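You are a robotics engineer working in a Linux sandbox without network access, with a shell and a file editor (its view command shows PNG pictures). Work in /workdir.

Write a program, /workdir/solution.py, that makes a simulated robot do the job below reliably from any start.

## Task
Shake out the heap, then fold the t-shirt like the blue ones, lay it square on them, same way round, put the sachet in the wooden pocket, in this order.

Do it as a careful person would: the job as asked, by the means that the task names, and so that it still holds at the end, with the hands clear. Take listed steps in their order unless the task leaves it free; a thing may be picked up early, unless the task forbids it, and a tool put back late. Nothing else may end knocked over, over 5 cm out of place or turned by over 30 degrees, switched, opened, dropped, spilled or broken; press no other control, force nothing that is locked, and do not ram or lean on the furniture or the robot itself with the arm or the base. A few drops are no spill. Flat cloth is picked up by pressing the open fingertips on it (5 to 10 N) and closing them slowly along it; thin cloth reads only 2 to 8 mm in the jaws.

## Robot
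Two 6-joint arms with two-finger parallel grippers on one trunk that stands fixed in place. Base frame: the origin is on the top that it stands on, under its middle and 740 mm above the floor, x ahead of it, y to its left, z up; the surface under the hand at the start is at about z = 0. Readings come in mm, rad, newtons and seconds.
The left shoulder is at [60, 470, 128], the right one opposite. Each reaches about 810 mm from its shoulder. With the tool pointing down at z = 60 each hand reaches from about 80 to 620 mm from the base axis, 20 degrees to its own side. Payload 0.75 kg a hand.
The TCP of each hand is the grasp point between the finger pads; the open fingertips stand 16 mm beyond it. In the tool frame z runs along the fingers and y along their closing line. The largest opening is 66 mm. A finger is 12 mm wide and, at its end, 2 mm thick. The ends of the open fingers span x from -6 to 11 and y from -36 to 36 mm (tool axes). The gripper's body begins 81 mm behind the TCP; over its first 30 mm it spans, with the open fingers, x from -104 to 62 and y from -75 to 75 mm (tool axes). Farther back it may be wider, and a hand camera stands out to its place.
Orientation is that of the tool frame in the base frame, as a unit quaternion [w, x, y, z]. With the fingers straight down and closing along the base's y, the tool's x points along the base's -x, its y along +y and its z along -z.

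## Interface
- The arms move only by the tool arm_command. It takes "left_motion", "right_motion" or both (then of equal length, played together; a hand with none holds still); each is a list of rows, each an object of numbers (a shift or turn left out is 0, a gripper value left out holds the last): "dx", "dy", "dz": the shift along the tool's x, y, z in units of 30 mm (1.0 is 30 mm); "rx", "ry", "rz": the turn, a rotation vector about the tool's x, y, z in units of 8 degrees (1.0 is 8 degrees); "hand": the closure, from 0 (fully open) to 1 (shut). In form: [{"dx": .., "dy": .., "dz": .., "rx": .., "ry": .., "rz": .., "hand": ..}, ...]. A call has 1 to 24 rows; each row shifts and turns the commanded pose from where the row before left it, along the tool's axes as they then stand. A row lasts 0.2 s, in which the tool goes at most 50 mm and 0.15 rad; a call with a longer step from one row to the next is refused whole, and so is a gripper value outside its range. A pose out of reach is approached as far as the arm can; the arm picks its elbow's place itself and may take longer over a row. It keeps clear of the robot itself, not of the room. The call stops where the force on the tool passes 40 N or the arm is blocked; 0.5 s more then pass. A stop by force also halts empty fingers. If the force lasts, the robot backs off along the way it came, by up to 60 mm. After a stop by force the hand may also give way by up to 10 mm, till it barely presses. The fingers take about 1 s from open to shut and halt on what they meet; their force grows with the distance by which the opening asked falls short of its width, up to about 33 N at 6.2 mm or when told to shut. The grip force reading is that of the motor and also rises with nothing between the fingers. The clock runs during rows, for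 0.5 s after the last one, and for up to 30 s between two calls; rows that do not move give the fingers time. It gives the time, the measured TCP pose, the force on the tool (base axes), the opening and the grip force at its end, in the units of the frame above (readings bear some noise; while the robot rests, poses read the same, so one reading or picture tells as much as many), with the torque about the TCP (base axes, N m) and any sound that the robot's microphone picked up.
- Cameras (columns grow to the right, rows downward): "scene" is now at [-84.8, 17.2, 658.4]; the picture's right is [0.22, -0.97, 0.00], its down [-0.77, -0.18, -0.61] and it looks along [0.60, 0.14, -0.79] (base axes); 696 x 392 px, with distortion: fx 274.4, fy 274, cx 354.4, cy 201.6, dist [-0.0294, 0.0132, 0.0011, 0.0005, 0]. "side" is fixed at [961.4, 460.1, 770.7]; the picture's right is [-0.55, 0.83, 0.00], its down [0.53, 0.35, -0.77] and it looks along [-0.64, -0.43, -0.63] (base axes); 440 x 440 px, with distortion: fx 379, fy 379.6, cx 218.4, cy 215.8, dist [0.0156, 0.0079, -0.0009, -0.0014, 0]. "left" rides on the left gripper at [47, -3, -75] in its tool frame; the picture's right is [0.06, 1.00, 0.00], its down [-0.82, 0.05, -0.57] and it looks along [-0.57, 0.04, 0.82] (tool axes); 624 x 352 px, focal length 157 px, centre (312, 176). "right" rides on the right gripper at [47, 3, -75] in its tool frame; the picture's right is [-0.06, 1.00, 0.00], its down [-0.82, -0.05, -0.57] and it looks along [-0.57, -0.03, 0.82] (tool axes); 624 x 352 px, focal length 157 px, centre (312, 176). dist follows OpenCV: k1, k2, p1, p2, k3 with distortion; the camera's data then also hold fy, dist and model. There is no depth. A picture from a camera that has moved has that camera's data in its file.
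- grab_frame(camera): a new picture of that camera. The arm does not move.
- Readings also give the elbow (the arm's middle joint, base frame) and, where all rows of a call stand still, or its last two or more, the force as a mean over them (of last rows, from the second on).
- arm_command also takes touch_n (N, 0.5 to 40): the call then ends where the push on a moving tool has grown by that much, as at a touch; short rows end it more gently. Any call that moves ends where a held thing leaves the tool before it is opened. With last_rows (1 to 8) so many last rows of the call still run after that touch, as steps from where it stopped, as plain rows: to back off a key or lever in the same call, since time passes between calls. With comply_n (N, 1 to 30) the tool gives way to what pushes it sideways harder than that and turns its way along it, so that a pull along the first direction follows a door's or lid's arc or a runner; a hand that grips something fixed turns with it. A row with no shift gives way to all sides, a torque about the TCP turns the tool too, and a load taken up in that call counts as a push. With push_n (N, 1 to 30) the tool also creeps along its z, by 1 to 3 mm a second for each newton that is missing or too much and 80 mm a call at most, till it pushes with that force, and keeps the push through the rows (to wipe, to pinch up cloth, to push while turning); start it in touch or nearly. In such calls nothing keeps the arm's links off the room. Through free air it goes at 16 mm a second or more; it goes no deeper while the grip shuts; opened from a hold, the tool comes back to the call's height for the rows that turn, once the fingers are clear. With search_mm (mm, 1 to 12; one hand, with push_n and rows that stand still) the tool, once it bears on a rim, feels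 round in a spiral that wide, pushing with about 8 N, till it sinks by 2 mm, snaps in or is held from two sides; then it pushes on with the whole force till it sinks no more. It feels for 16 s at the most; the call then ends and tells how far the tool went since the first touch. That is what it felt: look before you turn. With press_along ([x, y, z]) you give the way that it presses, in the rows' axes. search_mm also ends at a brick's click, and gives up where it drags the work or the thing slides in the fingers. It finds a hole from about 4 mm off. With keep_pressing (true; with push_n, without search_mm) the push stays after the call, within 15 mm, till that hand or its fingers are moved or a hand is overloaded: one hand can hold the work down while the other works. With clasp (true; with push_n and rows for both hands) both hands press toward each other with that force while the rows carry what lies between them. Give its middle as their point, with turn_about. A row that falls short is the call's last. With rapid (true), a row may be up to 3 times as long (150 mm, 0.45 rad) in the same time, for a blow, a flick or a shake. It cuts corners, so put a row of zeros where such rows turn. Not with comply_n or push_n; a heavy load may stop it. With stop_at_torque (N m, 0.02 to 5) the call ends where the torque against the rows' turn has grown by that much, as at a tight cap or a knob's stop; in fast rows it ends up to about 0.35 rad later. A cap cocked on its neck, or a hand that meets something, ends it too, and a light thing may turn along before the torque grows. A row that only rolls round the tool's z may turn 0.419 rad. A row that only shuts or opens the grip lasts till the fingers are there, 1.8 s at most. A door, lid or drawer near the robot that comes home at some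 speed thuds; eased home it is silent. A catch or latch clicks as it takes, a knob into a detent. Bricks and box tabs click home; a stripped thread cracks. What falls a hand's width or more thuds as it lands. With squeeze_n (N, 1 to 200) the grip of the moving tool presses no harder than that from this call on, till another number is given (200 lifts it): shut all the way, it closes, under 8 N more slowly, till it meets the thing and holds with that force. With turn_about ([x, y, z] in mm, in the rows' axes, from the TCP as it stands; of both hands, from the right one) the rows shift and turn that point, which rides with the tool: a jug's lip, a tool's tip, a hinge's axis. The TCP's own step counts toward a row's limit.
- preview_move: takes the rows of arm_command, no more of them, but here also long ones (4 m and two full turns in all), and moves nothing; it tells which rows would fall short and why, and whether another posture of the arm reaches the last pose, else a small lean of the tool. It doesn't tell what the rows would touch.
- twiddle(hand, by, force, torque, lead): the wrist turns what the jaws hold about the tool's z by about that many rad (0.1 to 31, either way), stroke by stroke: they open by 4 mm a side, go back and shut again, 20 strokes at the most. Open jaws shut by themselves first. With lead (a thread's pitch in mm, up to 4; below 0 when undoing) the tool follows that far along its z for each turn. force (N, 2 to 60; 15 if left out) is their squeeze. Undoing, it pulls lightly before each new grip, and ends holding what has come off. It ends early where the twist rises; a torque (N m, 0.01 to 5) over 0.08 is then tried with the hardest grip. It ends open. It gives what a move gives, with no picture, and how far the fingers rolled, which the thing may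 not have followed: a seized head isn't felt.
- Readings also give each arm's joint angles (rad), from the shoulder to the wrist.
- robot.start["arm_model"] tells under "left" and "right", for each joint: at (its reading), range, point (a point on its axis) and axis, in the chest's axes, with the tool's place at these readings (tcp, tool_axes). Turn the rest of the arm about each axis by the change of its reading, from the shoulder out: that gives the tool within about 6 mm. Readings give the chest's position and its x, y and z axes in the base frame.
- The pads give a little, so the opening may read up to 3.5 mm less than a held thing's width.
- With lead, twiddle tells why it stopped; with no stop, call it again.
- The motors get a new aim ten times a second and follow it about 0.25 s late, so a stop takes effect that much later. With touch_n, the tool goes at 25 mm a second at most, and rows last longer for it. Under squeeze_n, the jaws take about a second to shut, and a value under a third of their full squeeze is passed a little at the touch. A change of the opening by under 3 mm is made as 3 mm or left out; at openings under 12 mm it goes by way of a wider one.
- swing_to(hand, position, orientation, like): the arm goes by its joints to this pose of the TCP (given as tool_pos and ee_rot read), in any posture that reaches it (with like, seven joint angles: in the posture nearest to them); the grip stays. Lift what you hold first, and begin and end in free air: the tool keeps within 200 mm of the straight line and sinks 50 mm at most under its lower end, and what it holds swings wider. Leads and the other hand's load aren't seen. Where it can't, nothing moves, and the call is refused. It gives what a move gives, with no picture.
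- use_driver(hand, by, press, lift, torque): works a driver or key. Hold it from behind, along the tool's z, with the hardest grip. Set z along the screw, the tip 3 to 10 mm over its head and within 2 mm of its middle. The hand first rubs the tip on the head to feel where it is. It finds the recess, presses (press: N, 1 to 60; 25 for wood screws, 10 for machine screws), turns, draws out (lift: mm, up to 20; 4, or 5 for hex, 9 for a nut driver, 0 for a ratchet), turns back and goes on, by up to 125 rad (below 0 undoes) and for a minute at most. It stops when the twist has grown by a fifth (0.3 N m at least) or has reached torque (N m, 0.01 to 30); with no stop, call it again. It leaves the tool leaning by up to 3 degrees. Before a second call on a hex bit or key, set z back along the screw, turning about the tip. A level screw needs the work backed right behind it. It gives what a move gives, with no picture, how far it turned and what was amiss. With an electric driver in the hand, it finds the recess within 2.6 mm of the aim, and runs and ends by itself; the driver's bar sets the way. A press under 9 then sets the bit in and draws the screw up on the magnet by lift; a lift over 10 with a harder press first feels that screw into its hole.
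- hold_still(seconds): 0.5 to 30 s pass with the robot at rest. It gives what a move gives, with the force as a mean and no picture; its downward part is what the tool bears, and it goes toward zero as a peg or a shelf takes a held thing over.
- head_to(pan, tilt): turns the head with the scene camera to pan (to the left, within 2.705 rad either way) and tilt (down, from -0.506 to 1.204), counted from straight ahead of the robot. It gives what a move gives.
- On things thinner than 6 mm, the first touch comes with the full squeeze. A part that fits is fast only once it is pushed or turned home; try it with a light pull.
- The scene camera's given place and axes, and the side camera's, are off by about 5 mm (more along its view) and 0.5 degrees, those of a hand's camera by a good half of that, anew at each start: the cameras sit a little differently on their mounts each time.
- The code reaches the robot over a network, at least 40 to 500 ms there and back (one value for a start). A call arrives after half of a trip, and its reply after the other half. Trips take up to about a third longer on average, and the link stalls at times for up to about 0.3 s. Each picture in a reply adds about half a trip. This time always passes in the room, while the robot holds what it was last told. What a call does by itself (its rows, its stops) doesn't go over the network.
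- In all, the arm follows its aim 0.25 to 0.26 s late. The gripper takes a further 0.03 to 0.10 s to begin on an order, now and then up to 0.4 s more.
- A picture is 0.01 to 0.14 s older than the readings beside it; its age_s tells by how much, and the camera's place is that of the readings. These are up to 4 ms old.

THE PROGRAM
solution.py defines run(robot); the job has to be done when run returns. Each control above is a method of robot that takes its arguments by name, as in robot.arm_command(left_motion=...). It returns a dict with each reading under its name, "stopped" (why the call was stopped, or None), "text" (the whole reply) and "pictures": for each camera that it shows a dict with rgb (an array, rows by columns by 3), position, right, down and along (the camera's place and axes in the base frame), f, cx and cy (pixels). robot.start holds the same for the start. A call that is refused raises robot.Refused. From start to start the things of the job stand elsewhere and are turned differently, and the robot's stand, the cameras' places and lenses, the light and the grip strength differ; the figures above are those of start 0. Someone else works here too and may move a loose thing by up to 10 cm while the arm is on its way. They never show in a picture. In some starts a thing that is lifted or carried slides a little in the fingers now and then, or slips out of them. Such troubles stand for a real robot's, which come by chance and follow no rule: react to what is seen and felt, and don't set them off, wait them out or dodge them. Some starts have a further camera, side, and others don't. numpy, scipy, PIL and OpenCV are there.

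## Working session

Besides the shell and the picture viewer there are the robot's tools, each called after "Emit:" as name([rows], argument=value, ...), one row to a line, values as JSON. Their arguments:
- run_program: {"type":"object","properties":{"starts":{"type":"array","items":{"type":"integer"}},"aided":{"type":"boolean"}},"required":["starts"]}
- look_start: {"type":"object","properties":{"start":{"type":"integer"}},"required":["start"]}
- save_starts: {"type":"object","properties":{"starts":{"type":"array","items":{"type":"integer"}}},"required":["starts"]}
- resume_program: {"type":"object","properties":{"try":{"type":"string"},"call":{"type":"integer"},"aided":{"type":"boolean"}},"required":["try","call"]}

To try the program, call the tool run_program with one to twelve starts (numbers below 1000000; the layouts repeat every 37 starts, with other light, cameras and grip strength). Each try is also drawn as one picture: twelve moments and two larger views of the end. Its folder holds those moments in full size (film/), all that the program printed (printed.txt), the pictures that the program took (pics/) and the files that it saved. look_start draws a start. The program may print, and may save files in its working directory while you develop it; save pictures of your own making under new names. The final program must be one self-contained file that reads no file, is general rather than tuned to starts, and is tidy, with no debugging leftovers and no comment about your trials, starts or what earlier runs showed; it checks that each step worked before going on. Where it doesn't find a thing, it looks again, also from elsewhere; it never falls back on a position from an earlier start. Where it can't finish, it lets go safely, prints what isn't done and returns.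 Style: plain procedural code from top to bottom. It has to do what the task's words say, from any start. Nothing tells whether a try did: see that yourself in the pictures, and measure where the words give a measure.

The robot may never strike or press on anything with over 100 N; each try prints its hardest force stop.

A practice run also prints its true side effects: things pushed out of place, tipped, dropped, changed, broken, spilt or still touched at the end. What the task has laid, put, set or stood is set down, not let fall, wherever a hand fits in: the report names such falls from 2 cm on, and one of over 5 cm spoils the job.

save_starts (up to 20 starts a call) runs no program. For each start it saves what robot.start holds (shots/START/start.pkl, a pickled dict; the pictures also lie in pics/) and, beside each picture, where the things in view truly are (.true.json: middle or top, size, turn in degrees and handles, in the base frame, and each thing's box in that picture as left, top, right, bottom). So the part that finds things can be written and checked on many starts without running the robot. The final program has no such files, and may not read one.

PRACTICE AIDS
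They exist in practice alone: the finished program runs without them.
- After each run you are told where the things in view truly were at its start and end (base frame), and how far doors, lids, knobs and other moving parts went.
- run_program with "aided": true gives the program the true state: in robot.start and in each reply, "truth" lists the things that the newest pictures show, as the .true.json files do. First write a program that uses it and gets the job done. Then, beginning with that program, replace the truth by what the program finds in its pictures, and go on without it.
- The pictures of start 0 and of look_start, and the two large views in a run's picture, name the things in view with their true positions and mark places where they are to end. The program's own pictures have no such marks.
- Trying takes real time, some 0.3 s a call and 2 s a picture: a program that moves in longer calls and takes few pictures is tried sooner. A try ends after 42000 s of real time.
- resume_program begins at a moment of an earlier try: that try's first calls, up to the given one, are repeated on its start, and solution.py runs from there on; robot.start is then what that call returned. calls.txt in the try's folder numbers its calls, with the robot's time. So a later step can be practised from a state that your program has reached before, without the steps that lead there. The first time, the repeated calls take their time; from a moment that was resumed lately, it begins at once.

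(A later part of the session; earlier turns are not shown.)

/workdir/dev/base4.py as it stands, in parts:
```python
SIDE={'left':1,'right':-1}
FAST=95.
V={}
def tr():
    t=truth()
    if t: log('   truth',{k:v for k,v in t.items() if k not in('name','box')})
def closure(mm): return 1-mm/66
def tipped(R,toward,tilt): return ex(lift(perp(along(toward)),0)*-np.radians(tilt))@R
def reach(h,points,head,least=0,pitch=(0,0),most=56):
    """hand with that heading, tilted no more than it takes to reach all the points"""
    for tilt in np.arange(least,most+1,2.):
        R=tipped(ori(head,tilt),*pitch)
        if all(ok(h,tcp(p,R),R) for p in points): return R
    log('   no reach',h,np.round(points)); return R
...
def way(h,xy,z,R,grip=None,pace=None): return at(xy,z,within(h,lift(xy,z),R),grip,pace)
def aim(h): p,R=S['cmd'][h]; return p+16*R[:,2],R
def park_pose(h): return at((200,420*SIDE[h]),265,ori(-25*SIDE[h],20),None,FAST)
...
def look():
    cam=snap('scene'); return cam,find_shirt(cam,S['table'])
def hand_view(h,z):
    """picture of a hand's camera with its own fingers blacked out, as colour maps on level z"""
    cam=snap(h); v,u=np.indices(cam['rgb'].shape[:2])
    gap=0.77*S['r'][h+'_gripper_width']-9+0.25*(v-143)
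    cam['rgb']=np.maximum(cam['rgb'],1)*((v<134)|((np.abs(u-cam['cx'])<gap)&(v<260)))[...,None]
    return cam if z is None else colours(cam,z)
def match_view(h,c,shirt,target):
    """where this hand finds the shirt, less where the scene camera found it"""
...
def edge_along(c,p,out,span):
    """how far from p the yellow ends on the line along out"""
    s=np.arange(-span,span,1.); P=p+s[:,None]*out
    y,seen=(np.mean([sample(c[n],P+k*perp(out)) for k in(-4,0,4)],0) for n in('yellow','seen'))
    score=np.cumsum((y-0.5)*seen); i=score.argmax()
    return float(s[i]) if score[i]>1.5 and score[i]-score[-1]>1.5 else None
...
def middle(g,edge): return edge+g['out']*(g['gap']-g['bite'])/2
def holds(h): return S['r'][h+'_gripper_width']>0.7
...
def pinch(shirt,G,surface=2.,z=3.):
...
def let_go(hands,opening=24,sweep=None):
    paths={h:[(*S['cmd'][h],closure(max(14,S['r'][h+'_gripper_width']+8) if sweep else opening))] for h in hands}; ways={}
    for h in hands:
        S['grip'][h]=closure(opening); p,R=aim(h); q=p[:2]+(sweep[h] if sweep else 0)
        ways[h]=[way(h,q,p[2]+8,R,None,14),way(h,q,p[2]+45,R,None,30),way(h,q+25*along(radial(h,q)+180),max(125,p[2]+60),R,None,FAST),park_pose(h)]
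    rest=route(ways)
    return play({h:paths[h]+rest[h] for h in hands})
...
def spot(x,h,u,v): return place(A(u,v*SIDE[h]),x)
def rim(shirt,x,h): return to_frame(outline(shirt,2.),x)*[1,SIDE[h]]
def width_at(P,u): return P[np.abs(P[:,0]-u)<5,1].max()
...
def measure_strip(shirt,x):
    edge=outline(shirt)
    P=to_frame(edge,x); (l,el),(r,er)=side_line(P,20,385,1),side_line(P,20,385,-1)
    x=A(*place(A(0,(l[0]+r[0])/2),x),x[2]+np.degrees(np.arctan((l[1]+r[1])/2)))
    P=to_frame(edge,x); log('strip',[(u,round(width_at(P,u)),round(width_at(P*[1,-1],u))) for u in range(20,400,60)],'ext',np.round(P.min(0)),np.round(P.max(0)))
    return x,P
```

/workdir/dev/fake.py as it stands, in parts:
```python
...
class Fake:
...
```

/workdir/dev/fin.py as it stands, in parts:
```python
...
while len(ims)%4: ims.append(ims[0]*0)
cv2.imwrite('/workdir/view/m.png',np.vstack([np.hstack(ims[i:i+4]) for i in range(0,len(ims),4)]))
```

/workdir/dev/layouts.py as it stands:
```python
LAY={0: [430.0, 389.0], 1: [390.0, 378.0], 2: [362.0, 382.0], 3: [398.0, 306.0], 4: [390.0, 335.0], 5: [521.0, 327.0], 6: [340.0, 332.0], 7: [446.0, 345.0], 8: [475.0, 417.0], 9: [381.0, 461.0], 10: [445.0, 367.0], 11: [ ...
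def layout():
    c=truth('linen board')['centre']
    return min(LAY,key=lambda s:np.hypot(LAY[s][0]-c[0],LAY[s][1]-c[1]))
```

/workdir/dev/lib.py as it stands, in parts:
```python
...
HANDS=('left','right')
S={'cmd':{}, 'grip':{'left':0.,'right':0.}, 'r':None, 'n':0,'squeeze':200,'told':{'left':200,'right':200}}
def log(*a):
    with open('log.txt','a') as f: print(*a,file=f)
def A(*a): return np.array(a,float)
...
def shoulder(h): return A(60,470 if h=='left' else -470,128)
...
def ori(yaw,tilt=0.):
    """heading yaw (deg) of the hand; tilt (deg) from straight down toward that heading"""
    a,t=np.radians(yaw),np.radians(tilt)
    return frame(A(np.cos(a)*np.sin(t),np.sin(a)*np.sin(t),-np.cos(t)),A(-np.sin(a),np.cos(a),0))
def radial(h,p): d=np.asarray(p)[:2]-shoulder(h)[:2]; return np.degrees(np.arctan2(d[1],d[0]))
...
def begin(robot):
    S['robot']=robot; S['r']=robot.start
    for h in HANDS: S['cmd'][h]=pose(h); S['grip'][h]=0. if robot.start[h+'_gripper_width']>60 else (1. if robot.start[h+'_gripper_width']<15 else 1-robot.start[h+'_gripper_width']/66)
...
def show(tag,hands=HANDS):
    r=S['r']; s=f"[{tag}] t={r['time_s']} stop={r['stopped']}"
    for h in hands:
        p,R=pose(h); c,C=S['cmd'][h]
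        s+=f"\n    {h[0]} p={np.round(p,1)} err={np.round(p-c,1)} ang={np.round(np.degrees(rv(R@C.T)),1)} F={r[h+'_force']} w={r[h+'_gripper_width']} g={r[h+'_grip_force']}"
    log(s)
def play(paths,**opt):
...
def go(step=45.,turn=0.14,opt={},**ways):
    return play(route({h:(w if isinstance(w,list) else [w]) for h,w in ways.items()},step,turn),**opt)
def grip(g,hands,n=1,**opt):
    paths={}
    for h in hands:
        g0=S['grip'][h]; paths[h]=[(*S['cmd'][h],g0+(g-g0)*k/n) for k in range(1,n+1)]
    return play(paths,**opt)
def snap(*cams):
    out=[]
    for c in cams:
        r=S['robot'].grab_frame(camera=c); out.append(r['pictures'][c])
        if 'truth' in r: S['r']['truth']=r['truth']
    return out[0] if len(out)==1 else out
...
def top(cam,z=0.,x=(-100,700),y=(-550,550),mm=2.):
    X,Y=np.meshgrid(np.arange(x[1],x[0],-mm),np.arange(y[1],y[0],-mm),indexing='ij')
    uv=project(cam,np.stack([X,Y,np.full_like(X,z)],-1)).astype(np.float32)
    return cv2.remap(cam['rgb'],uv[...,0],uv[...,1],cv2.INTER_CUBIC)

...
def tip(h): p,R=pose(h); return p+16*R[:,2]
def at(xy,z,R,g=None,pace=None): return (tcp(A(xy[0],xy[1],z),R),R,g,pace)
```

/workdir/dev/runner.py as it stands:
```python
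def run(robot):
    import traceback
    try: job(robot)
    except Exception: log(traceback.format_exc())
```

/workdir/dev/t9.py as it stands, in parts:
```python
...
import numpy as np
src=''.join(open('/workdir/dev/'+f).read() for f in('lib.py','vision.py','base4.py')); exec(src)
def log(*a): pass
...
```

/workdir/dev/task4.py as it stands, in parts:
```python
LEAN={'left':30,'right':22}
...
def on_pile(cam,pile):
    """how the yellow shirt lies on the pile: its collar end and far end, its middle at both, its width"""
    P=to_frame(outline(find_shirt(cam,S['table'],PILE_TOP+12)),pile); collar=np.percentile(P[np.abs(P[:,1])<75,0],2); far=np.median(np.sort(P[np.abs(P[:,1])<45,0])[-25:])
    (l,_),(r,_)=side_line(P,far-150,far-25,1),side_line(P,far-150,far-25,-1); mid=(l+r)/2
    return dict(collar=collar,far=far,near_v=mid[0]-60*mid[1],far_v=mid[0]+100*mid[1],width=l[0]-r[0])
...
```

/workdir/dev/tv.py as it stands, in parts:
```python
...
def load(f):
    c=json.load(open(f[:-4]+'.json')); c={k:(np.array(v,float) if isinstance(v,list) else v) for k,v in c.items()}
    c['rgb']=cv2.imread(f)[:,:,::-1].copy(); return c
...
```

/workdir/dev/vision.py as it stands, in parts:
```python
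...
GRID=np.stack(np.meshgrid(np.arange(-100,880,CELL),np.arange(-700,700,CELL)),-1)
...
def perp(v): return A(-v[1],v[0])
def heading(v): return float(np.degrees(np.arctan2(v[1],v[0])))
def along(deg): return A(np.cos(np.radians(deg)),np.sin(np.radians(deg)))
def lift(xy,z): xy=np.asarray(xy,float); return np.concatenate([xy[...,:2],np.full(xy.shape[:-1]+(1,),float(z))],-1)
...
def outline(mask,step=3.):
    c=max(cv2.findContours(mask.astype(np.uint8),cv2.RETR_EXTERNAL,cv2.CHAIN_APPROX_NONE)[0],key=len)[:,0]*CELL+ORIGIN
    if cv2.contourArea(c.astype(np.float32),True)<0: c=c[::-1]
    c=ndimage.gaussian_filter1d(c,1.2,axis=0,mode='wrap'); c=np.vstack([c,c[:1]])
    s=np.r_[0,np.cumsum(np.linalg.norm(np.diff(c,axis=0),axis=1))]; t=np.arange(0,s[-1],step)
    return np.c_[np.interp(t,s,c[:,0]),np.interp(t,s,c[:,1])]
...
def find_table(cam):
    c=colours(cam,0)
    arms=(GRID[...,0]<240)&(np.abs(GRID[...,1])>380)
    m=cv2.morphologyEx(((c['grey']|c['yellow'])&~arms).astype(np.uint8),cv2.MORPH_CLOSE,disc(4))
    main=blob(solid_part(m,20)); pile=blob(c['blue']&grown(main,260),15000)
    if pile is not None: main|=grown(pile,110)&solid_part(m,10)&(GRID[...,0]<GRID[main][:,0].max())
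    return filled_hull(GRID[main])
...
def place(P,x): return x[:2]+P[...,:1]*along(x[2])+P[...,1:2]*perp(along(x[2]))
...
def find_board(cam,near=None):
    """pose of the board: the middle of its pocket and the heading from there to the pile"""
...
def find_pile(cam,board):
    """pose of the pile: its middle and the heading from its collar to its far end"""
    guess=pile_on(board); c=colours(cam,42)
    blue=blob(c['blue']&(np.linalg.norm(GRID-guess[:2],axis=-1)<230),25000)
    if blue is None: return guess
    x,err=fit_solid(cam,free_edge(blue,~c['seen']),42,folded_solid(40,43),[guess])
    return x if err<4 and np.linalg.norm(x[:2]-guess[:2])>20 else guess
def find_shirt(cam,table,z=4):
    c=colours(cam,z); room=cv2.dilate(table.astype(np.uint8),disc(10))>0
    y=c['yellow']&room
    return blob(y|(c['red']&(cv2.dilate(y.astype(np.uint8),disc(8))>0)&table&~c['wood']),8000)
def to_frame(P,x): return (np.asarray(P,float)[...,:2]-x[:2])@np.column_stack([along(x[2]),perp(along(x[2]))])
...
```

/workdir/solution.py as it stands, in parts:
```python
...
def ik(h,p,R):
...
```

```bash
cd /workdir; cat > dev/exp1.py <<'E'
def hold(h,edge,out,bite,gap=9.,tilt=0.,pitch=4.,**more):
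    head=max((heading(perp(out)),heading(-perp(out))),key=lambda a:along(a)@along(0.7*radial(h,edge)))
    R=reach(h,[lift(edge,-8),lift(edge+8*along(head),50)],head,tilt,(heading(-out),pitch))
    return dict(edge=edge,out=out,bite=bite,gap=gap,R=R,pitch=pitch,ahead=along(head)*max(0,14-0.7*np.degrees(np.arccos(-R[2,2]))),**more)
def span(g): return (g['bite']+g['gap'])/np.cos(np.radians(g.get('pitch',0)))
def hover(T,G,z):
    ways={}
    for h,g in G.items():
        c=closure(span(g)); p=T[h]+g.get('ahead',0)
        ways[h]=[way(h,p-0.15*(p-aim(h)[0][:2]),z+55,g['R'],c,FAST),way(h,p,z,g['R'],c)]
    return go(**ways)
def press_shut(T,G,surface=2.):
    level={h:max(surface,span(g)/2*np.sin(np.radians(g.get('pitch',0)))) for h,g in G.items()}
    go(**{h:at(T[h],level[h]+18,g['R'],closure(span(g)),14) for h,g in G.items()})
    give={h:np.linalg.norm(T[h]-shoulder(h)[:2])/375 for h in G}; lag={h:tip(h)-aim(h)[0] for h in G}
    off={h:np.clip(lag[h][:2],-6,6)+1.5*along(radial(h,T[h])) for h in G}
    go(**{h:at(T[h]-off[h],level[h]-np.clip(lag[h][2],-6,8)-V.get('F',3)*give[h],G[h]['R'],None,9) for h in G}); log('   lag',{h:np.round(lag[h],1) for h in G}); show('down',G)
    if V.get('pics'): snap('side',*G)
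    paths={}
    for h,g in G.items():
        p,R=S['cmd'][h]; force=S['r'][h+'_force'][2]
        p=p-A(0,0,np.clip(10-force,0,8)*give[h]-np.clip(force-18,0,6)*give[h]/2)
        shift=-lift(g['out']*g.get('follow',0.35)*(g['bite']+g['gap']),level[h]-surface)
        paths[h]=[(p,R,S['grip'][h])]+[(p+shift*k,R,1.) for k in(0.05,0.3,0.65,1,1,1)]
    S['squeeze']=30; play(paths); S['squeeze']=200
    if any(S['r'][h+'_grip_force']<10 and holds(h) for h in G): grip(1.,G)
    show('pinch',G)
    if V.get('pics'): snap('side',*G)
    return {h:g for h,g in G.items() if not holds(h)}
def fold_hem(shirt,x):
    x,P=measure_strip(shirt,x); G={}; across={}; shoulders={}
    for h in HANDS:
        Q=rim(shirt,x,h); v=across[h]=np.clip(width_at(Q,Q[:,0].min()+25)-V.get('in5',19),62,80); line=Q[np.abs(Q[:,1]-v)<6,0]
        G[h]=hold(h,spot(x,h,line.min(),v),-along(x[2]),V.get('b5',20),tilt=LEAN[h],pitch=V.get('p5',7)); shoulders[h]=np.median(line[line>300])
    if not pinch(shirt,G,4.,6.): return None
    start={h:to_frame(g['found'],x)[0]+g['bite'] for h,g in G.items()}; ways={}
    land=np.mean(list(shoulders.values()))-V.get('b6',26); log('   shoulders',shoulders,'across',across,'land',land,'start',start)
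    for h in HANDS:
        L=(land-start[h])/2; ways[h]=[]
        for a in np.radians([20,45,70,95,120,145,165,178]):
            r=L*(1-0.1*np.sin(2*a)**2-0.05*np.sin(a)); p=spot(x,h,land-L-r*np.cos(a),across[h]+V.get('t5',1))+S['bias'][h]*[1-a/np.pi/2,1-a/np.pi]; z=8+r*np.sin(a)
            ways[h].append(at(p,z,reach(h,[lift(p,z)],x[2]-90*SIDE[h],LEAN[h]),None,35 if a<3 else 18))
    if not go(**ways): return None
    show('hem down'); let_go(HANDS,24,{h:along(x[2])*V.get('sw5',22) for h in HANDS})
    return x
def scoop(shirt,x):
    G={}; inner={}; yaw=V.get('yaw',25)
    for h in HANDS:
        Q=rim(shirt,x,h); top=Q[np.abs(Q[:,1])<80,0].max(); v=np.clip(width_at(Q,top-60)-V.get('in6',25),60,78)
        line=Q[np.abs(Q[:,1]-v-10)<5,0]; u=np.median(line[line>top-70]); out=along(x[2]+yaw*SIDE[h]); bite=V.get('b7',32)
        G[h]=hold(h,spot(x,h,u,v+bite*np.sin(np.radians(yaw))),out,bite,gap=V.get('g7',9),tilt=V.get('l7',26),pitch=V.get('p7',{'left':28,'right':28})[h],follow=0.5)
        log('   scoop',h,round(u),round(v),'top',round(top),'fold',round(Q[:,0].min()))
    P=to_frame(outline(shirt),x); fold=np.median(P[(np.abs(P[:,1])<60)&(P[:,0]<top-100),0])
    hover({h:middle(g,g['edge'])+S['bias'][h]*0.5 for h,g in G.items()},G,52); T={}
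    for h,g in G.items():
        c=hand_view(h,4.); S['bias'][h]=match_view(h,c,shirt,g['edge']); e=g['edge']+S['bias'][h]
        d=edge_along(c,e,g['out'],16); e=e+g['out']*(d or 0); log('   edge',d); T[h]=middle(g,e); inner[h]=to_frame(e-S['bias'][h]-g['out']*g['bite'],x)
    if press_shut(T,G,5.): return None
    u=np.mean([inner[h][0] for h in HANDS]); log('   inner',inner)
    return x,u-fold,top-u
def level_hands():
    """each hand's lag behind its command"""
    return {h:tip(h)-aim(h)[0] for h in HANDS}
def lay_on_pile(x,hang,collar,pile):
    start={h:aim(h)[0][:2] for h in HANDS}; half=np.linalg.norm(tip('left')-tip('right'))/2+V.get('t6',2); R={h:aim(h)[1] for h in HANDS}
    end=collar-(hang+collar)/2; edge=end+hang; log('   hang',hang,'collar',collar,'half',half)
    up={h:ori(x[2]-(90-V.get('yaw',25)/2)*SIDE[h],30) for h in HANDS}
    if not go(step=30,**{h:[way(h,start[h]-du*along(x[2]),z,R[h]) for du,z in((5,40),(22,100))] for h in HANDS}): return False
    snap('side','left','right','scene')
    if not go(step=35,**{h:[way(h,start[h]-du*along(x[2]),z,up[h]) for du,z in((70,hang-15),(110,PILE_TOP+hang+35))] for h in HANDS}): return False
    snap('side','scene'); tr(); lag={h:np.zeros(3) for h in HANDS}
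    def turned(h,k): return tipped(ori(pile[2]-(90+k*V.get('y8',15))*SIDE[h],20 if h=='left' else 40),pile[2],k*V.get('p8',22))
    def both(*points): return {h:[way(h,place(A(u,half*SIDE[h]),pile)-lag[h][:2],PILE_TOP+z-lag[h][2],turned(h,k),None,pace) for u,z,k,pace in points] for h in HANDS}
    def arc(a,r): return(edge-r*np.sin(np.radians(a)),6+r*np.cos(np.radians(a)),a/90,28)
    over=V.get('over',14)
    if not go(**both((edge+over,hang+50,0,35),(edge+over,hang+30,0,12))): return False
    lag=level_hands(); log('   lag',lag); snap('side','scene')
    if not go(**both((edge+over-4,hang-12,0,15),arc(15,hang-14),arc(35,hang-12),arc(55,hang-10),arc(72,hang-7),(end+8,34,1,20))): return False
    show('laid'); m=on_pile(snap('scene'),pile); log('   on pile',{k:round(v,1) for k,v in m.items()}); tr(); snap('side','left','right')
    lag=level_hands()
    if not go(**both((end,V.get('z6',12),1,10))): return False
    show('set'); snap('side'); let_go(HANDS,V.get('r6',34),{h:-along(pile[2])*V.get('sw6',36) for h in HANDS}); return True
def job(robot):
    begin(robot); S['bias']={h:np.zeros(2) for h in HANDS}
    cam=snap('scene'); S['table']=find_table(cam); board=find_board(cam); pile=find_pile(cam,board); log(board,pile); shirt=find_shirt(cam,S['table'])
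    P=GRID[shirt]; x=A(P[:,0].min()+10,P[:,1].mean(),0)
    x=fold_hem(shirt,x)
    if x is None: return
    cam,shirt=look(); tr(); snap('side'); V['pics']=1
    held=scoop(shirt,x)
    if held is None: show('failed'); let_go(HANDS); look(); return
    if not lay_on_pile(*held,pile): show('failed'); let_go(HANDS)
    cam=snap('scene'); tr(); snap('side'); log('   on pile',{k:round(v,1) for k,v in on_pile(cam,pile).items()})
E
cat dev/dry5.py; cat dev/fake.py
```

```text
import sys,glob; sys.path.insert(0,'/workdir/dev')
from fake import *
from tv import load
import cv2
for n in map(int,sys.argv[1:]):
    spec=importlib.util.spec_from_file_location('sol','/workdir/solution.py'); m=importlib.util.module_from_spec(spec); spec.loader.exec_module(m)
    f=Fake(n); f.st['text']=''
    for h in('left','right'): f.st[h+'_grip_force']=30; f.st[h+'_force']=[0,0,11]
    def lg(*a):
        if any(k in str(a[0]) for k in('reach','work','hang','shoulders','STOP')): print(*a)
    def sh(tag,hands=('left','right')):
        if tag in('down','set'): print('   ',tag,[(h,np.round(m.aim(h)[0]).tolist(),'tilt',round(np.degrees(np.arccos(-m.aim(h)[1][2,2]))),np.round(m.ik(h,*m.S['cmd'][h]),1).tolist()) for h in hands])
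    m.show=sh; m.log=lg; m.begin(f); m.S['bias']={h:np.zeros(2) for h in m.HANDS}; m.V.update(m.VAR.get(n,{})); m.tr=lambda:None; print('=====',n,m.V)
    m.match_view=lambda *a:np.zeros(2); m.edge_along=lambda *a:None; m.board_truth=lambda:None
    cam=load(sorted(glob.glob(f'/workdir/runs/010_start{n}/pics/*_scene.png'))[1]); m.S['table']=m.find_table(cam); home=m.find_board(cam)
    m.go(**{h:m.park_pose(h) for h in m.HANDS}); T=[]
    m.spread_heap(cam,m.find_shirt(cam,m.S['table'])); T.append(f.t)
    def mask(half,x): poly=half+[(a,-b) for a,b in half[::-1]]; return cv2.fillPoly(np.zeros(m.GRID.shape[:2],np.uint8),[m.cells(m.place(np.array(poly,float),x)).round().astype(np.int32)],1)>0
    flat=[(0,158),(248,158),(245,195),(330,230),(385,135),(425,55),(412,0)]
    s=mask(flat,m.A(470,-55,180)); h=m.find_hem(s)
    m.lay_from_hem(cam,s,h[1],h[2]); T.append(f.t)
    x=m.A(125,-55,0); s=mask(flat,x)
    m.fold_corners(s,x); T.append(f.t)
    m.fold_sleeves(s,x,{h:m.cuff(s,x,h) for h in m.HANDS}); T.append(f.t)
    strip=mask([(0,94),(400,94),(425,55)],x)
    goal=m.work_pose(home,strip,x); m.find_board=lambda cam,near:near; m.match_board=lambda cam,near,*a:near
    m.slide_board(home,goal); T.append(f.t); pile=m.pile_on(goal)
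    hv=m.hand_view; m.hand_view=lambda h,z:dict(hv(h,z),yellow=np.zeros(m.GRID.shape[:2],bool))
    held=m.fold_hem(strip,x); T.append(f.t)
    m.on_pile=lambda *a:dict(collar=-114,far=114,near_v=10,far_v=0,width=190)
    m.lay_on_pile(*held,pile)
    print('start',n,'times',np.round(T+[f.t]),'calls',f.n)
"""dry run of solution.py on an ideal robot (no cloth): checks row limits, syntax, counts time"""
import sys, pickle, json, numpy as np, importlib.util, copy
from scipy.spatial.transform import Rotation as Rot
class Fake:
    class Refused(Exception): pass
    def __init__(s,n,tr=None):
        s.start=pickle.load(open(f'/workdir/shots/{n}/start.pkl','rb')); s.start['truth']=json.load(open(f'/workdir/shots/{n}/pics/000_scene.true.json'))['things']
        s.st={k:v for k,v in s.start.items() if k!='pictures'}; s.t=0; s.n=0; s.tr=tr
    def rep(s):
        s.n+=1; s.st['time_s']=round(s.t,1); r=copy.deepcopy(s.st); r['pictures']={}; return r
    def arm_command(s,left_motion=None,right_motion=None,**o):
        k=3 if o.get('rapid') else 1; n=0
        if left_motion and right_motion: assert len(left_motion)==len(right_motion)
        for h,rows in (('left',left_motion),('right',right_motion)):
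            if not rows: continue
            assert 1<=len(rows)<=24; n=len(rows)
            p=np.array(s.st[h+'_tool_pos'],float); q=s.st[h+'_ee_rot']; R=Rot.from_quat([*q[1:],q[0]])
            for r in rows:
                d=np.array([r.get(a,0) for a in('dx','dy','dz')])*30; w=np.radians(np.array([r.get(a,0) for a in('rx','ry','rz')])*8)
                assert np.linalg.norm(d)<=50*k+1e-6,(h,d); assert np.linalg.norm(w)<=0.15*k+1e-6 or (abs(w[2])<0.419 and np.linalg.norm(w[:2])+np.linalg.norm(d)<1e-9),(h,w)
                p=p+R.apply(d); R=R*Rot.from_rotvec(w)
                if 'hand' in r: assert 0<=r['hand']<=1; s.st[h+'_gripper_width']=max(5.,66*(1-r['hand']))
            q=R.as_quat(); s.st[h+'_tool_pos']=list(p); s.st[h+'_ee_rot']=[q[3],*q[:3]]
        s.t+=0.2*n+0.7; return s.rep()
    def head_to(s,pan,tilt): s.t+=1.2; return s.rep()
    def hold_still(s,seconds): s.t+=seconds; return s.rep()
    def swing_to(s,hand,position,orientation,like=None):
        s.st[hand+'_tool_pos']=list(position); s.st[hand+'_ee_rot']=list(orientation); s.t+=3; return s.rep()
    def grab_frame(s,camera):
        s.t+=0.4; r={'pictures':{camera:s.start['pictures'][camera]},'stopped':None,'truth':s.st['truth']}; return r
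if __name__=='__main__':
    for n in sys.argv[1:]:
        spec=importlib.util.spec_from_file_location('sol','/workdir/solution.py'); m=importlib.util.module_from_spec(spec); spec.loader.exec_module(m)
        f=Fake(int(n)); m.show=lambda t:None; m.run(f); print('start',n,'time',round(f.t,1),'calls',f.n)
```

```bash
cd /workdir; dev/mk.sh dev/layouts.py dev/vision.py dev/base4.py dev/task4.py dev/exp1.py dev/runner.py; cat > dev/dry6.py <<'E'
import sys,glob; sys.path.insert(0,'/workdir/dev')
from fake import *
from tv import load
import cv2
n=20
spec=importlib.util.spec_from_file_location('sol','/workdir/solution.py'); m=importlib.util.module_from_spec(spec); spec.loader.exec_module(m)
f=Fake(n); f.st['text']=''
for h in('left','right'): f.st[h+'_grip_force']=30; f.st[h+'_force']=[0,0,11]
def sh(tag,hands=('left','right')): print('   ',tag,[(h,np.round(m.aim(h)[0]).tolist(),'tilt',round(np.degrees(np.arccos(-m.aim(h)[1][2,2]))),np.round(m.ik(h,*m.S['cmd'][h]),1).tolist()) for h in hands])
m.show=sh; m.log=print; m.tr=lambda:None; m.begin(f); m.go(**{h:m.park_pose(h) for h in m.HANDS}); f.start.update({k:v for k,v in f.st.items()})
f.start['pictures']['scene']=load('/workdir/runs/014_start20/pics/073_scene.png')
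m.match_view=lambda *a:np.zeros(2); m.edge_along=lambda *a:None; m.on_pile=lambda *a:dict(a=1)
lk=m.look
def look():
    cam,s=lk(); return cam,s&(m.GRID[...,0]>325)
m.look=look; t0=f.t
m.job(f); print(f.t-t0)
E
python3 dev/dry6.py | cut -c1-250
```

```text
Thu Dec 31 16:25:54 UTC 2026
[120.5288583  195.2935631    1.25052296] [297.53034987 197.15688925   1.25052296]
strip [(20, 93, 89), (80, 91, 90), (140, 93, 97), (200, 95, 97), (260, 93, 93), (320, 94, 89), (380, 96, 95)] ext [-10. -98.] [429.  96.]
   side, edge [None, None]
   side, edge [None, None]
   lag {'left': array([-0., -0., -0.]), 'right': array([-0.,  0., -0.])}
    down [('left', [113.0, 28.0, 0.0], 'tilt', 31, [-1.5, 0.2, 2.1, 0.4, 0.2, -0.2]), ('right', [119.0, -119.0, 1.0], 'tilt', 23, [1.4, 0.0, 2.4, -0.1, 0.3, -0.1])]
    pinch [('left', [123.0, 28.0, 0.0], 'tilt', 31, [-1.5, 0.2, 2.1, 0.3, 0.2, -0.2]), ('right', [130.0, -119.0, 1.0], 'tilt', 23, [1.4, 0.1, 2.4, -0.1, 0.3, -0.1])]
   shoulders {'left': np.float64(414.1241588349035), 'right': np.float64(416.83970159266397)} across {'left': np.float64(73.88038176728271), 'right': np.float64(70.18326740825884)} land 389.4819302137837 start {'left': np.float64(12.28869223515362), 
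    hem down [('left', [504.0, 40.0, 15.0], 'tilt', 30, [-0.6, 0.8, 1.1, -0.5, 1.0, 1.1]), ('right', [509.0, -106.0, 15.0], 'tilt', 22, [0.6, 0.7, 1.1, 0.4, 1.1, -1.2])]
   scoop left 409 68 top 429 fold 205
   scoop right 408 70 top 429 fold 205
   edge None
   edge None
   lag {'left': array([ 0.,  0., -0.]), 'right': array([-0.,  0., -0.])}
    down [('left', [513.0, 44.0, 6.0], 'tilt', 40, [-0.5, 0.9, 0.9, -0.7, 1.1, 0.7]), ('right', [517.0, -114.0, 6.0], 'tilt', 37, [0.4, 0.9, 1.0, 0.7, 1.3, -0.8])]
    pinch [('left', [495.0, 35.0, 0.0], 'tilt', 40, [-0.6, 0.9, 1.0, -0.8, 1.1, 0.7]), ('right', [498.0, -106.0, 0.0], 'tilt', 37, [0.5, 0.8, 1.1, 0.7, 1.2, -0.9])]
   inner {'left': array([380.46443597,  68.24844902]), 'right': array([379.02273628, -70.1129924 ])}
   hang 171.59694806420833 collar 49.66554716997928 half 72.15841562376059
   lag {'left': array([0.00000000e+00, 2.27373675e-13, 5.68434189e-14]), 'right': array([-3.97903932e-13,  2.55795385e-13, -1.13686838e-13])}
    laid [('left', [243.0, 268.0, 84.0], 'tilt', 25, [-0.8, -0.5, 2.5, -0.0, 0.6, 1.1]), ('right', [246.0, 124.0, 84.0], 'tilt', 39, [1.2, 0.5, 1.4, 0.2, 0.5, -0.9])]
   on pile {'a': 1}
    set [('left', [235.0, 268.0, 62.0], 'tilt', 25, [-0.9, -0.4, 2.6, -0.0, 0.5, 1.0]), ('right', [238.0, 124.0, 62.0], 'tilt', 39, [1.3, 0.6, 1.4, 0.2, 0.5, -0.9])]
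   on pile {'a': 1}
47.79999999999997
```

Emit:
resume_program(try="014_start20", call=59, aided=true)

```text
start 20: the program ran to its end; ended at 137 s after 25 calls; force stops 0; side effects: linen board was pushed out of place; picture: runs/015_start20/film.png
truly, at the start (base frame, mm): yellow t-shirt middle [466.0, 116.0, 32.0], its own corners (two of the hem, then the upper outer ends) [[540.0, 143.0, 1.0], [473.0, 115.0, 1.0], [391.0, 197.0, 1.0], [540.0, 58.0, 1.0]], the middle of its top edge [379.0, 114.0, 5.0], 20% lying open; sachet middle [488.0, -344.0, 11.0], turned 108.0 degrees; wooden pocket top [342.0, 379.0, 8.0], turned 109.0 degrees; linen board middle [465.0, 420.0, 13.0], turned 109.0 degrees; folded blue t-shirt middle [511.0, 433.0, 39.0], turned 109.0 degrees; folded blue t-shirt middle [507.0, 435.0, 18.0], turned 108.0 degrees
truly, at the end (base frame, mm): yellow t-shirt middle [415.0, -33.0, 14.0], its own corners (two of the hem, then the upper outer ends) [[497.0, -62.0, 7.0], [516.0, 15.0, 6.0], [429.0, -59.0, 7.0], [443.0, -27.0, 20.0]], the middle of its top edge [536.0, -32.0, 2.0], 28% lying open; sachet middle [488.0, -344.0, 11.0], turned 108.0 degrees; wooden pocket top [125.0, 191.0, 8.0], turned 91.0 degrees; folded blue t-shirt middle [302.0, 193.0, 39.0], turned 92.0 degrees; linen board middle [253.0, 194.0, 13.0], turned 91.0 degrees; folded blue t-shirt middle [298.0, 196.0, 18.0], turned 90.0 degrees
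```

```bash
cd /workdir; cat runs/015_start20/log.txt | cut -c1-260; ls runs/015_start20/pics | grep png | tr '\n' ' '; cat runs/015_start20/calls.txt | tail -30 | tr '\n' ';'
```

```text
[120.29593884 195.30579822   1.20356716] [297.29889802 197.02406515   1.20356716]
strip [(20, 93, 89), (80, 91, 91), (140, 92, 97), (200, 95, 97), (260, 93, 93), (320, 93, 88), (380, 95, 95)] ext [-10. -98.] [428.  96.]
   match left [12.  2.] miss 45 of 2241
   side, edge [None, 0.0]
   match right [ 4. -2.] miss 49 of 2067
   side, edge [None, -2.0]
   lag {'left': array([ 5.6, -0.4,  7. ]), 'right': array([-0.8,  1.4,  3.7])}
[down] t=114.9 stop=None
    l p=[127.8  37.4  18. ] err=[10.2 -0.7 10.8] ang=[-0.4 -1.3  0.3] F=[-0.3, 10.7, 16.3] w=29.4 g=0.1
    r p=[ 124.8 -125.2   18.1] err=[0.2 3.3 6. ] ang=[ 0.8 -0.8  0.5] F=[0.4, 0.3, 8.1] w=29.2 g=0.7
[pinch] t=117.6 stop=None
    l p=[131.8  36.1  18.2] err=[ 4.1 -2.3 11. ] ang=[-0.9 -1.4 -0.2] F=[-4.2, 1.5, 8.4] w=2.7 g=32.8
    r p=[ 131.9 -124.    18.8] err=[-2.8  4.2  8.5] ang=[ 1.6 -0.9  0.6] F=[-5.6, -1.7, 14.5] w=1.7 g=32.7
   shoulders {'left': np.float64(414.1125039741046), 'right': np.float64(416.85575369712933)} across {'left': np.float64(73.93692482776615), 'right': np.float64(70.14984497604492)} land 389.48412883561696 start {'left': np.float64(12.29801955649847), 'right': 
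[hem down] t=122.8 stop=None
    l p=[511.9  51.5  36. ] err=[1.9 3.  7.6] ang=[ 0.2 -0.3 -0.1] F=[-6.4, 5.0, 2.8] w=2.7 g=33.2
    r p=[ 506.3 -112.1   27.3] err=[-5.  -0.5 -2. ] ang=[-0.5  0.6  0.3] F=[-6.4, -4.0, 1.2] w=1.5 g=33.3
   truth {'centre': [423.0, -34.0, 14.0], 'corners': [[327.0, -127.0, 15.0], [515.0, -119.0, 4.0], [530.0, 55.0, 24.0], [341.0, 67.0, 13.0]], 'top_z': 49.0, 'own_corners': [[511.0, -65.0, 9.0], [528.0, 15.0, 12.0], [437.0, -59.0, 7.0], [451.0, -27.0, 20.0]], '
   scoop left 425 73 top 428 fold 203
   scoop right 400 68 top 428 fold 203
   match left [  4. -10.] miss 161 of 2260
   edge None
   match right [ 2. -6.] miss 70 of 2112
   edge -8.0
   lag {'left': array([4.2, 6. , 6.2]), 'right': array([ 1.1, -1.2,  1.1])}
[down] t=131.6 stop=None
    l p=[540.7  49.5  33.6] err=[11.   5.8 22.3] ang=[-0.6 -0.8  1. ] F=[-1.2, 6.9, 15.3] w=45.8 g=0.0
    r p=[ 507.1 -123.3   25.4] err=[ 1.7 -0.8  7.5] ang=[ 0.3 -0.3  0.2] F=[2.4, -3.1, 11.8] w=45.6 g=0.0
[pinch] t=133.8 stop=None
    l p=[539.5  52.5  23.2] err=[28.1 18.1 17.8] ang=[-1.  -2.2  3. ] F=[14.1, 2.0, 11.1] w=0.0 g=16.5
    r p=[ 493.2 -116.4   17.6] err=[ 6.6 -1.9  5.6] ang=[ 0.8 -0.3 -0.9] F=[9.1, 1.9, 9.3] w=3.8 g=32.5
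[failed] t=133.8 stop=None
    l p=[539.5  52.5  23.2] err=[28.1 18.1 17.8] ang=[-1.  -2.2  3. ] F=[14.1, 2.0, 11.1] w=0.0 g=16.5
    r p=[ 493.2 -116.4   17.6] err=[ 6.6 -1.9  5.6] ang=[ 0.8 -0.3 -0.9] F=[9.1, 1.9, 9.3] w=3.8 g=32.5
077_scene.png 079_left.png 080_right.png 088_scene.png 089_side.png 091_left.png 092_right.png 095_side.png 096_left.png 097_right.png 100_side.png 101_left.png 102_right.png 104_scene.png 55 99.2 s arm_command;56 103.8 s arm_command;57 103.8 s grab_frame;58 105.9 s arm_command;59 108.3 s arm_command;60 108.3 s grab_frame;61 112.0 s arm_command;62 112.0 s grab_frame;63 112.3 s grab_frame;64 113.5 s arm_command;65 114.9 s arm_command;66 117.6 s arm_command;67 122.8 s arm_command;68 126.1 s arm_command;69 126.1 s grab_frame;70 126.5 s grab_frame;71 128.7 s arm_command;72 128.7 s grab_frame;73 129.0 s grab_frame;74 130.2 s arm_command;75 131.6 s arm_command;76 131.6 s grab_frame;77 131.7 s grab_frame;78 131.8 s grab_frame;79 133.8 s arm_command;80 133.8 s grab_frame;81 133.9 s grab_frame;82 133.9 s grab_frame;83 137.4 s arm_command;84 137.4 s grab_frame;
```

```bash
cd /workdir; ls -la --time-style=full-iso runs/015_start20/pics/{077_scene,079_left,104_scene}.png runs/015_start20/log.txt runs/015_start20/calls.txt; cat > dev/sheet.py <<'E'
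"""sheet.py run n1 n2 ... : pictures by number; scene as top view, side cropped on the yellow"""
import sys; sys.path.insert(0,'/workdir/dev')
from tv import *
H=int(os.environ.get('H',340)); b=list(map(float,os.environ.get('B','250,620,-220,150').split(',')))
def tile(f):
    c=load(f); im=c['rgb']
    if 'side' in f or ('scene' in f and os.environ.get('RAW')):
        h=cv2.cvtColor(im,cv2.COLOR_RGB2HSV); m=((h[...,0]>20)&(h[...,0]<36)&(h[...,1]>95)&(h[...,2]>50)).astype(np.uint8); m=cv2.morphologyEx(m,cv2.MORPH_OPEN,np.ones((5,5)))
        n,l,st,ce=cv2.connectedComponentsWithStats(m); k=1+st[1:,4].argmax() if n>1 else 0; x,y,w,hh=st[k,:4]; r=int(max(w,hh)*0.62+10); cx,cy=x+w//2,y+hh//2
        im=cv2.resize(np.pad(im,((r,r),(r,r),(0,0)))[cy:cy+2*r,cx:cx+2*r],(H,H),interpolation=cv2.INTER_CUBIC)
    elif 'scene' in f: im=top(c,float(os.environ.get('Z',5)),(b[0],b[1]),(b[2],b[3]),(b[1]-b[0])/H)[:H]
    else: im=im[:264,90:534]; im=cv2.resize(im,(int(H*444/264),H),interpolation=cv2.INTER_CUBIC)
    im=im[:,:,::-1].copy(); cv2.putText(im,f.split('start')[-1].replace('/pics/',':')[:-4],(4,16),0,0.55,(0,0,255),2); return im
def sheet(fs,out='/workdir/view/m.png',W=1900):
    rows=[[]]
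    for f in fs:
        if f is None:
            if rows[-1]: rows.append([])
            continue
        t=tile(f)
        if sum(x.shape[1] for x in rows[-1])+t.shape[1]>W: rows.append([])
        rows[-1].append(t)
    rows=[np.hstack(r) for r in rows if r]; w=max(r.shape[1] for r in rows)
    cv2.imwrite(out,np.vstack([np.pad(r,((0,0),(0,w-r.shape[1]),(0,0))) for r in rows]))
if __name__=='__main__':
    fs=[]
    for a in sys.argv[1:]:
        if a.startswith('runs'): run=a; fs.append(None)
        else: fs+=glob.glob(f'{run}/pics/{int(a):03d}_*.png')
    sheet(fs)
E
python3 dev/sheet.py runs/015_start20 88 89 91 92 95 96 97 100 101 102 104
```

```text
-rw-r--r-- 1 agent agent   1827 1970-01-01 00:00:00.000000000 +0000 runs/015_start20/calls.txt
-rw-r--r-- 1 agent agent   2694 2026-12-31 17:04:19.522437409 +0000 runs/015_start20/log.txt
-rw-r--r-- 1 agent agent 419842 1970-01-01 00:00:00.000000000 +0000 runs/015_start20/pics/077_scene.png
-rw-r--r-- 1 agent agent 343224 1970-01-01 00:00:00.000000000 +0000 runs/015_start20/pics/079_left.png
-rw-r--r-- 1 agent agent 417100 1970-01-01 00:00:00.000000000 +0000 runs/015_start20/pics/104_scene.png
```

View /workdir/view/m.png

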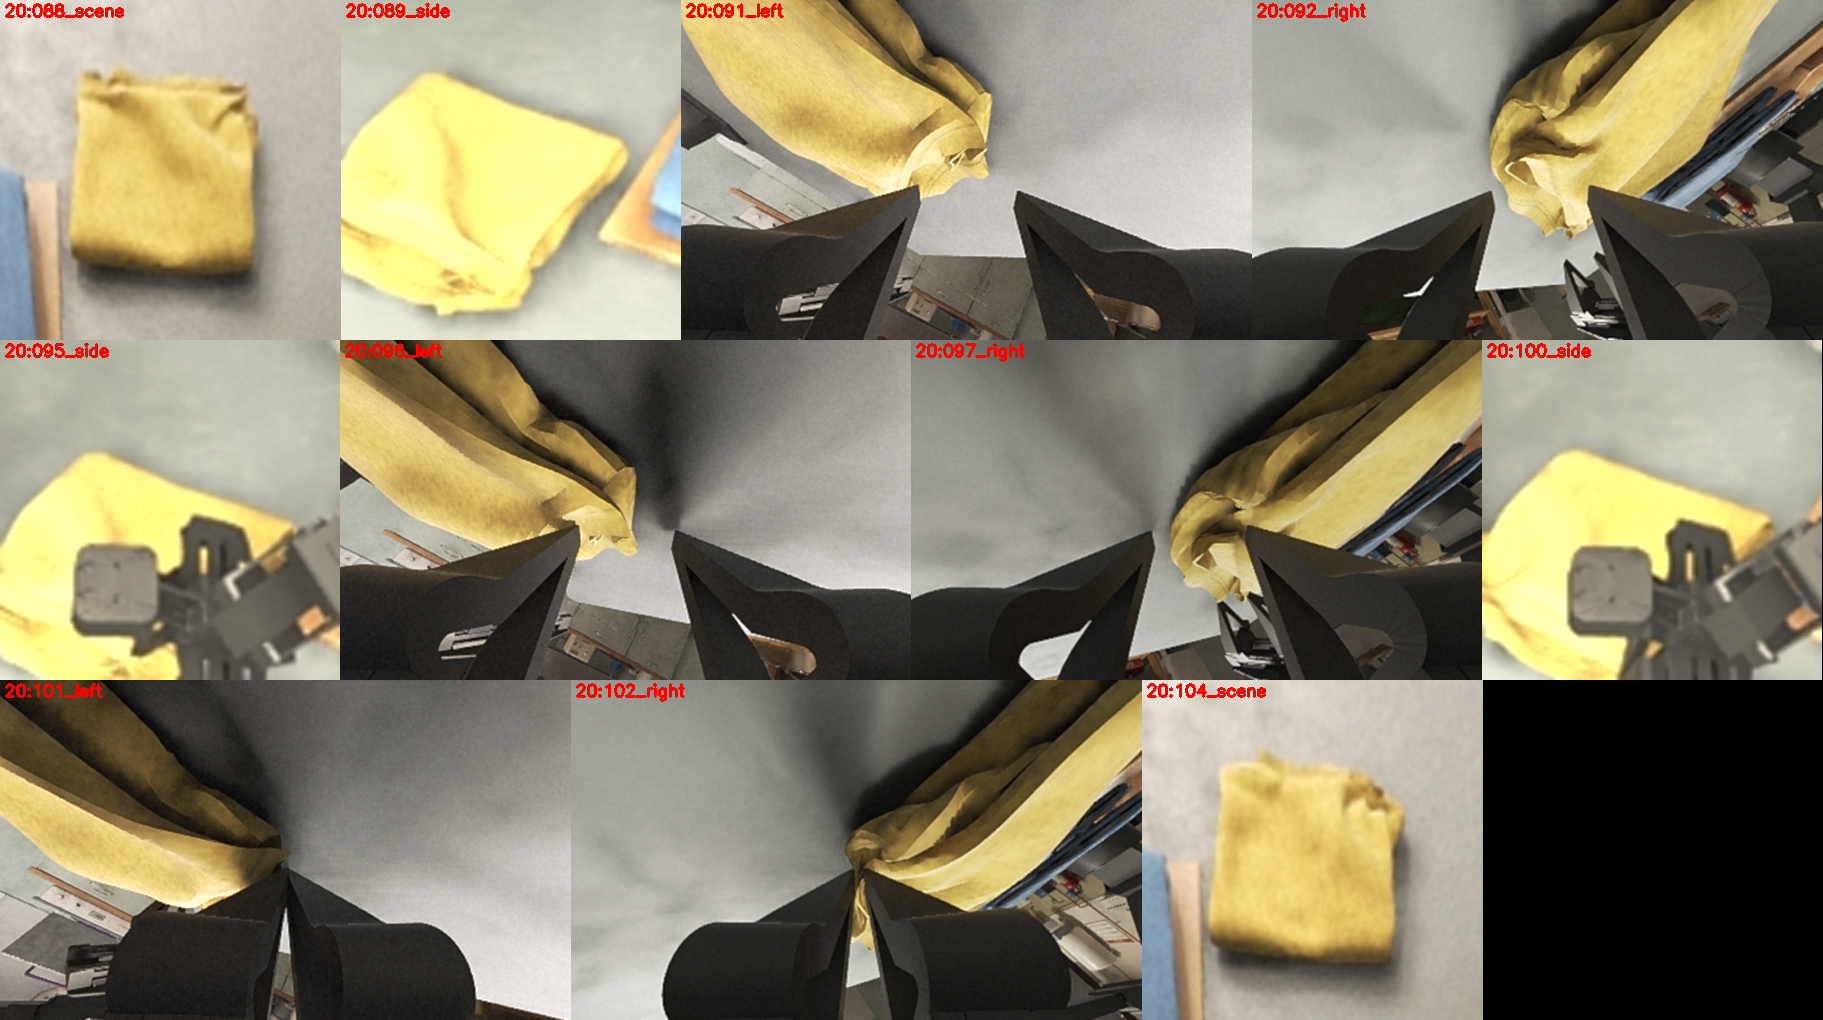

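```bash
cd /workdir
python3 - <<'E'
import re,glob,numpy as np
for f in sorted(glob.glob('runs/014_start*/log.txt')):
    L=open(f).read().split('\n'); down={}; tag=None; out=[]
    for l in L:
        m=re.match(r'\[(\w+)\] t=([\d.]+)',l)
        if m: tag,t=m.group(1),float(m.group(2)); continue
        m=re.match(r'\s+([lr]) p=\[(.*?)\] err=\[(.*?)\].* w=([\d.]+)',l)
        if m and tag in('down','pinch'):
            p=np.array(m.group(2).split(),float); e=np.array(m.group(3).split(),float); w=float(m.group(4))
            if tag=='down': down[m.group(1)]=(p,p-e,w)
            else:
                p0,c0,w0=down[m.group(1)]; c=(p-e-c0)[:2]
                if np.linalg.norm(c)>3: out.append(f"{m.group(1)}{t:.0f}:{(p-p0)[:2]@c/np.linalg.norm(c)/w0:.2f}/{p[2]-p0[2]:.1f}{'MISS' if w<0.7 else ''}")
    print(f.split('/')[1],' '.join(out))
E
```

```text
014_start17 l40:0.15/-0.1 r40:0.16/-1.0MISS r48:0.06/-1.5MISS r56:0.04/-2.2MISS l70:0.14/0.1 r70:0.02/-1.2MISS r78:0.08/-1.3MISS r86:0.11/-1.4MISS l100:0.14/0.4 r100:0.08/-1.6MISS r108:0.09/-1.5MISS r116:0.14/-1.6MISS
014_start20 l35:0.21/-0.1 r35:0.19/0.7 l55:0.32/-0.1 r55:0.23/-0.1 l77:0.31/0.7 r77:0.21/-0.2 l116:0.28/0.1 r116:0.25/0.6 l128:0.17/0.3 r128:0.25/-1.6
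014_start21 l37:0.26/0.1 r37:0.08/-0.9 l59:0.26/0.3 r59:0.31/0.2 l88:0.30/0.4 r88:0.17/0.2 l130:0.22/-0.2 r130:0.30/1.6 l143:0.17/2.6 r143:0.13/0.5
014_start27 l37:0.23/0.6 r37:0.17/0.1 l59:0.28/0.6 r59:0.23/0.1MISS r65:0.29/0.6 l79:0.31/-2.5 r79:0.26/0.2 l122:0.11/-1.3 r122:0.30/-0.1 l139:0.27/-0.1 r139:0.07/-1.5
014_start32 l34:0.10/0.2 r34:0.17/1.1 l54:0.31/0.0 r54:0.18/0.6 l73:0.27/-0.4 r73:0.30/0.8 l122:0.29/-1.2 r122:0.29/1.0 l133:0.08/-2.1 r133:0.03/-1.8
014_start4 l35:0.21/0.8 r35:-0.00/0.2 l55:0.26/0.8 r55:0.24/0.7 l80:0.18/-0.8 r80:0.23/1.0 l126:0.16/-0.6 r126:0.14/-0.3 l137:0.19/1.2 r137:0.14/1.1
014_start5 l37:0.19/0.7 r37:0.13/-0.5 l58:0.24/0.6 r58:0.30/0.2 l84:0.33/-1.3 r84:0.32/0.5 l127:0.10/-0.6 r127:0.20/-0.8 l140:0.29/-0.5 r140:0.16/-3.8
014_start6 l38:0.23/-0.5 r38:0.13/-0.1 l59:0.29/0.4 r59:0.29/0.3 l86:0.30/1.1 r86:0.24/1.1 l127:0.20/-1.5 r127:0.32/-2.5MISS r134:0.31/-3.2 l146:0.28/-3.3 r146:0.16/-2.2
```

```bash
cd /workdir; cat > dev/t10.py <<'E'
import sys; sys.path.insert(0,'/workdir/dev')
from tv import load
import numpy as np,cv2
exec(''.join(open('/workdir/dev/'+f).read() for f in('lib.py','vision.py','base4.py')))
ims=[]
for n,w,fs in((88,0,'scene'),(91,46,'left'),(92,46,'right')):
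    cam=load(f'runs/015_start20/pics/{n:03d}_{fs}.png')
    if w:
        v,u=np.indices(cam['rgb'].shape[:2]); gap=0.77*w-9+0.25*(v-143)
        cam['rgb']=np.maximum(cam['rgb'],1)*((v<134)|((np.abs(u-cam['cx'])<gap)&(v<260)))[...,None]
    im=top(cam,3,(400,600),(-180,110),1/3.)[:,:,::-1].copy()
    P=lambda p:(int((110-p[1])*3),int((600-p[0])*3))
    for p in[(511,-65),(528,15),(515,-119),(530,55)]: cv2.circle(im,P(p),4,(0,0,255),-1)
    if w: cv2.circle(im,P(cam['position']),5,(255,0,0),-1); print(cam['position'])
    for x in range(400,600,20): cv2.line(im,(0,P((x,0))[1]),(10,P((x,0))[1]),(255,255,255)); cv2.putText(im,str(x),(12,P((x,0))[1]),0,0.4,(0,255,0))
    ims.append(im[:600,:870])
cv2.imwrite('view/m.png',np.vstack([np.hstack(ims[1:]),np.hstack([ims[0],ims[0]*0])]))
E
python3 dev/t10.py
```

```text
[516.5 142.1 102.8]
[ 501.3 -200.   105.5]
```

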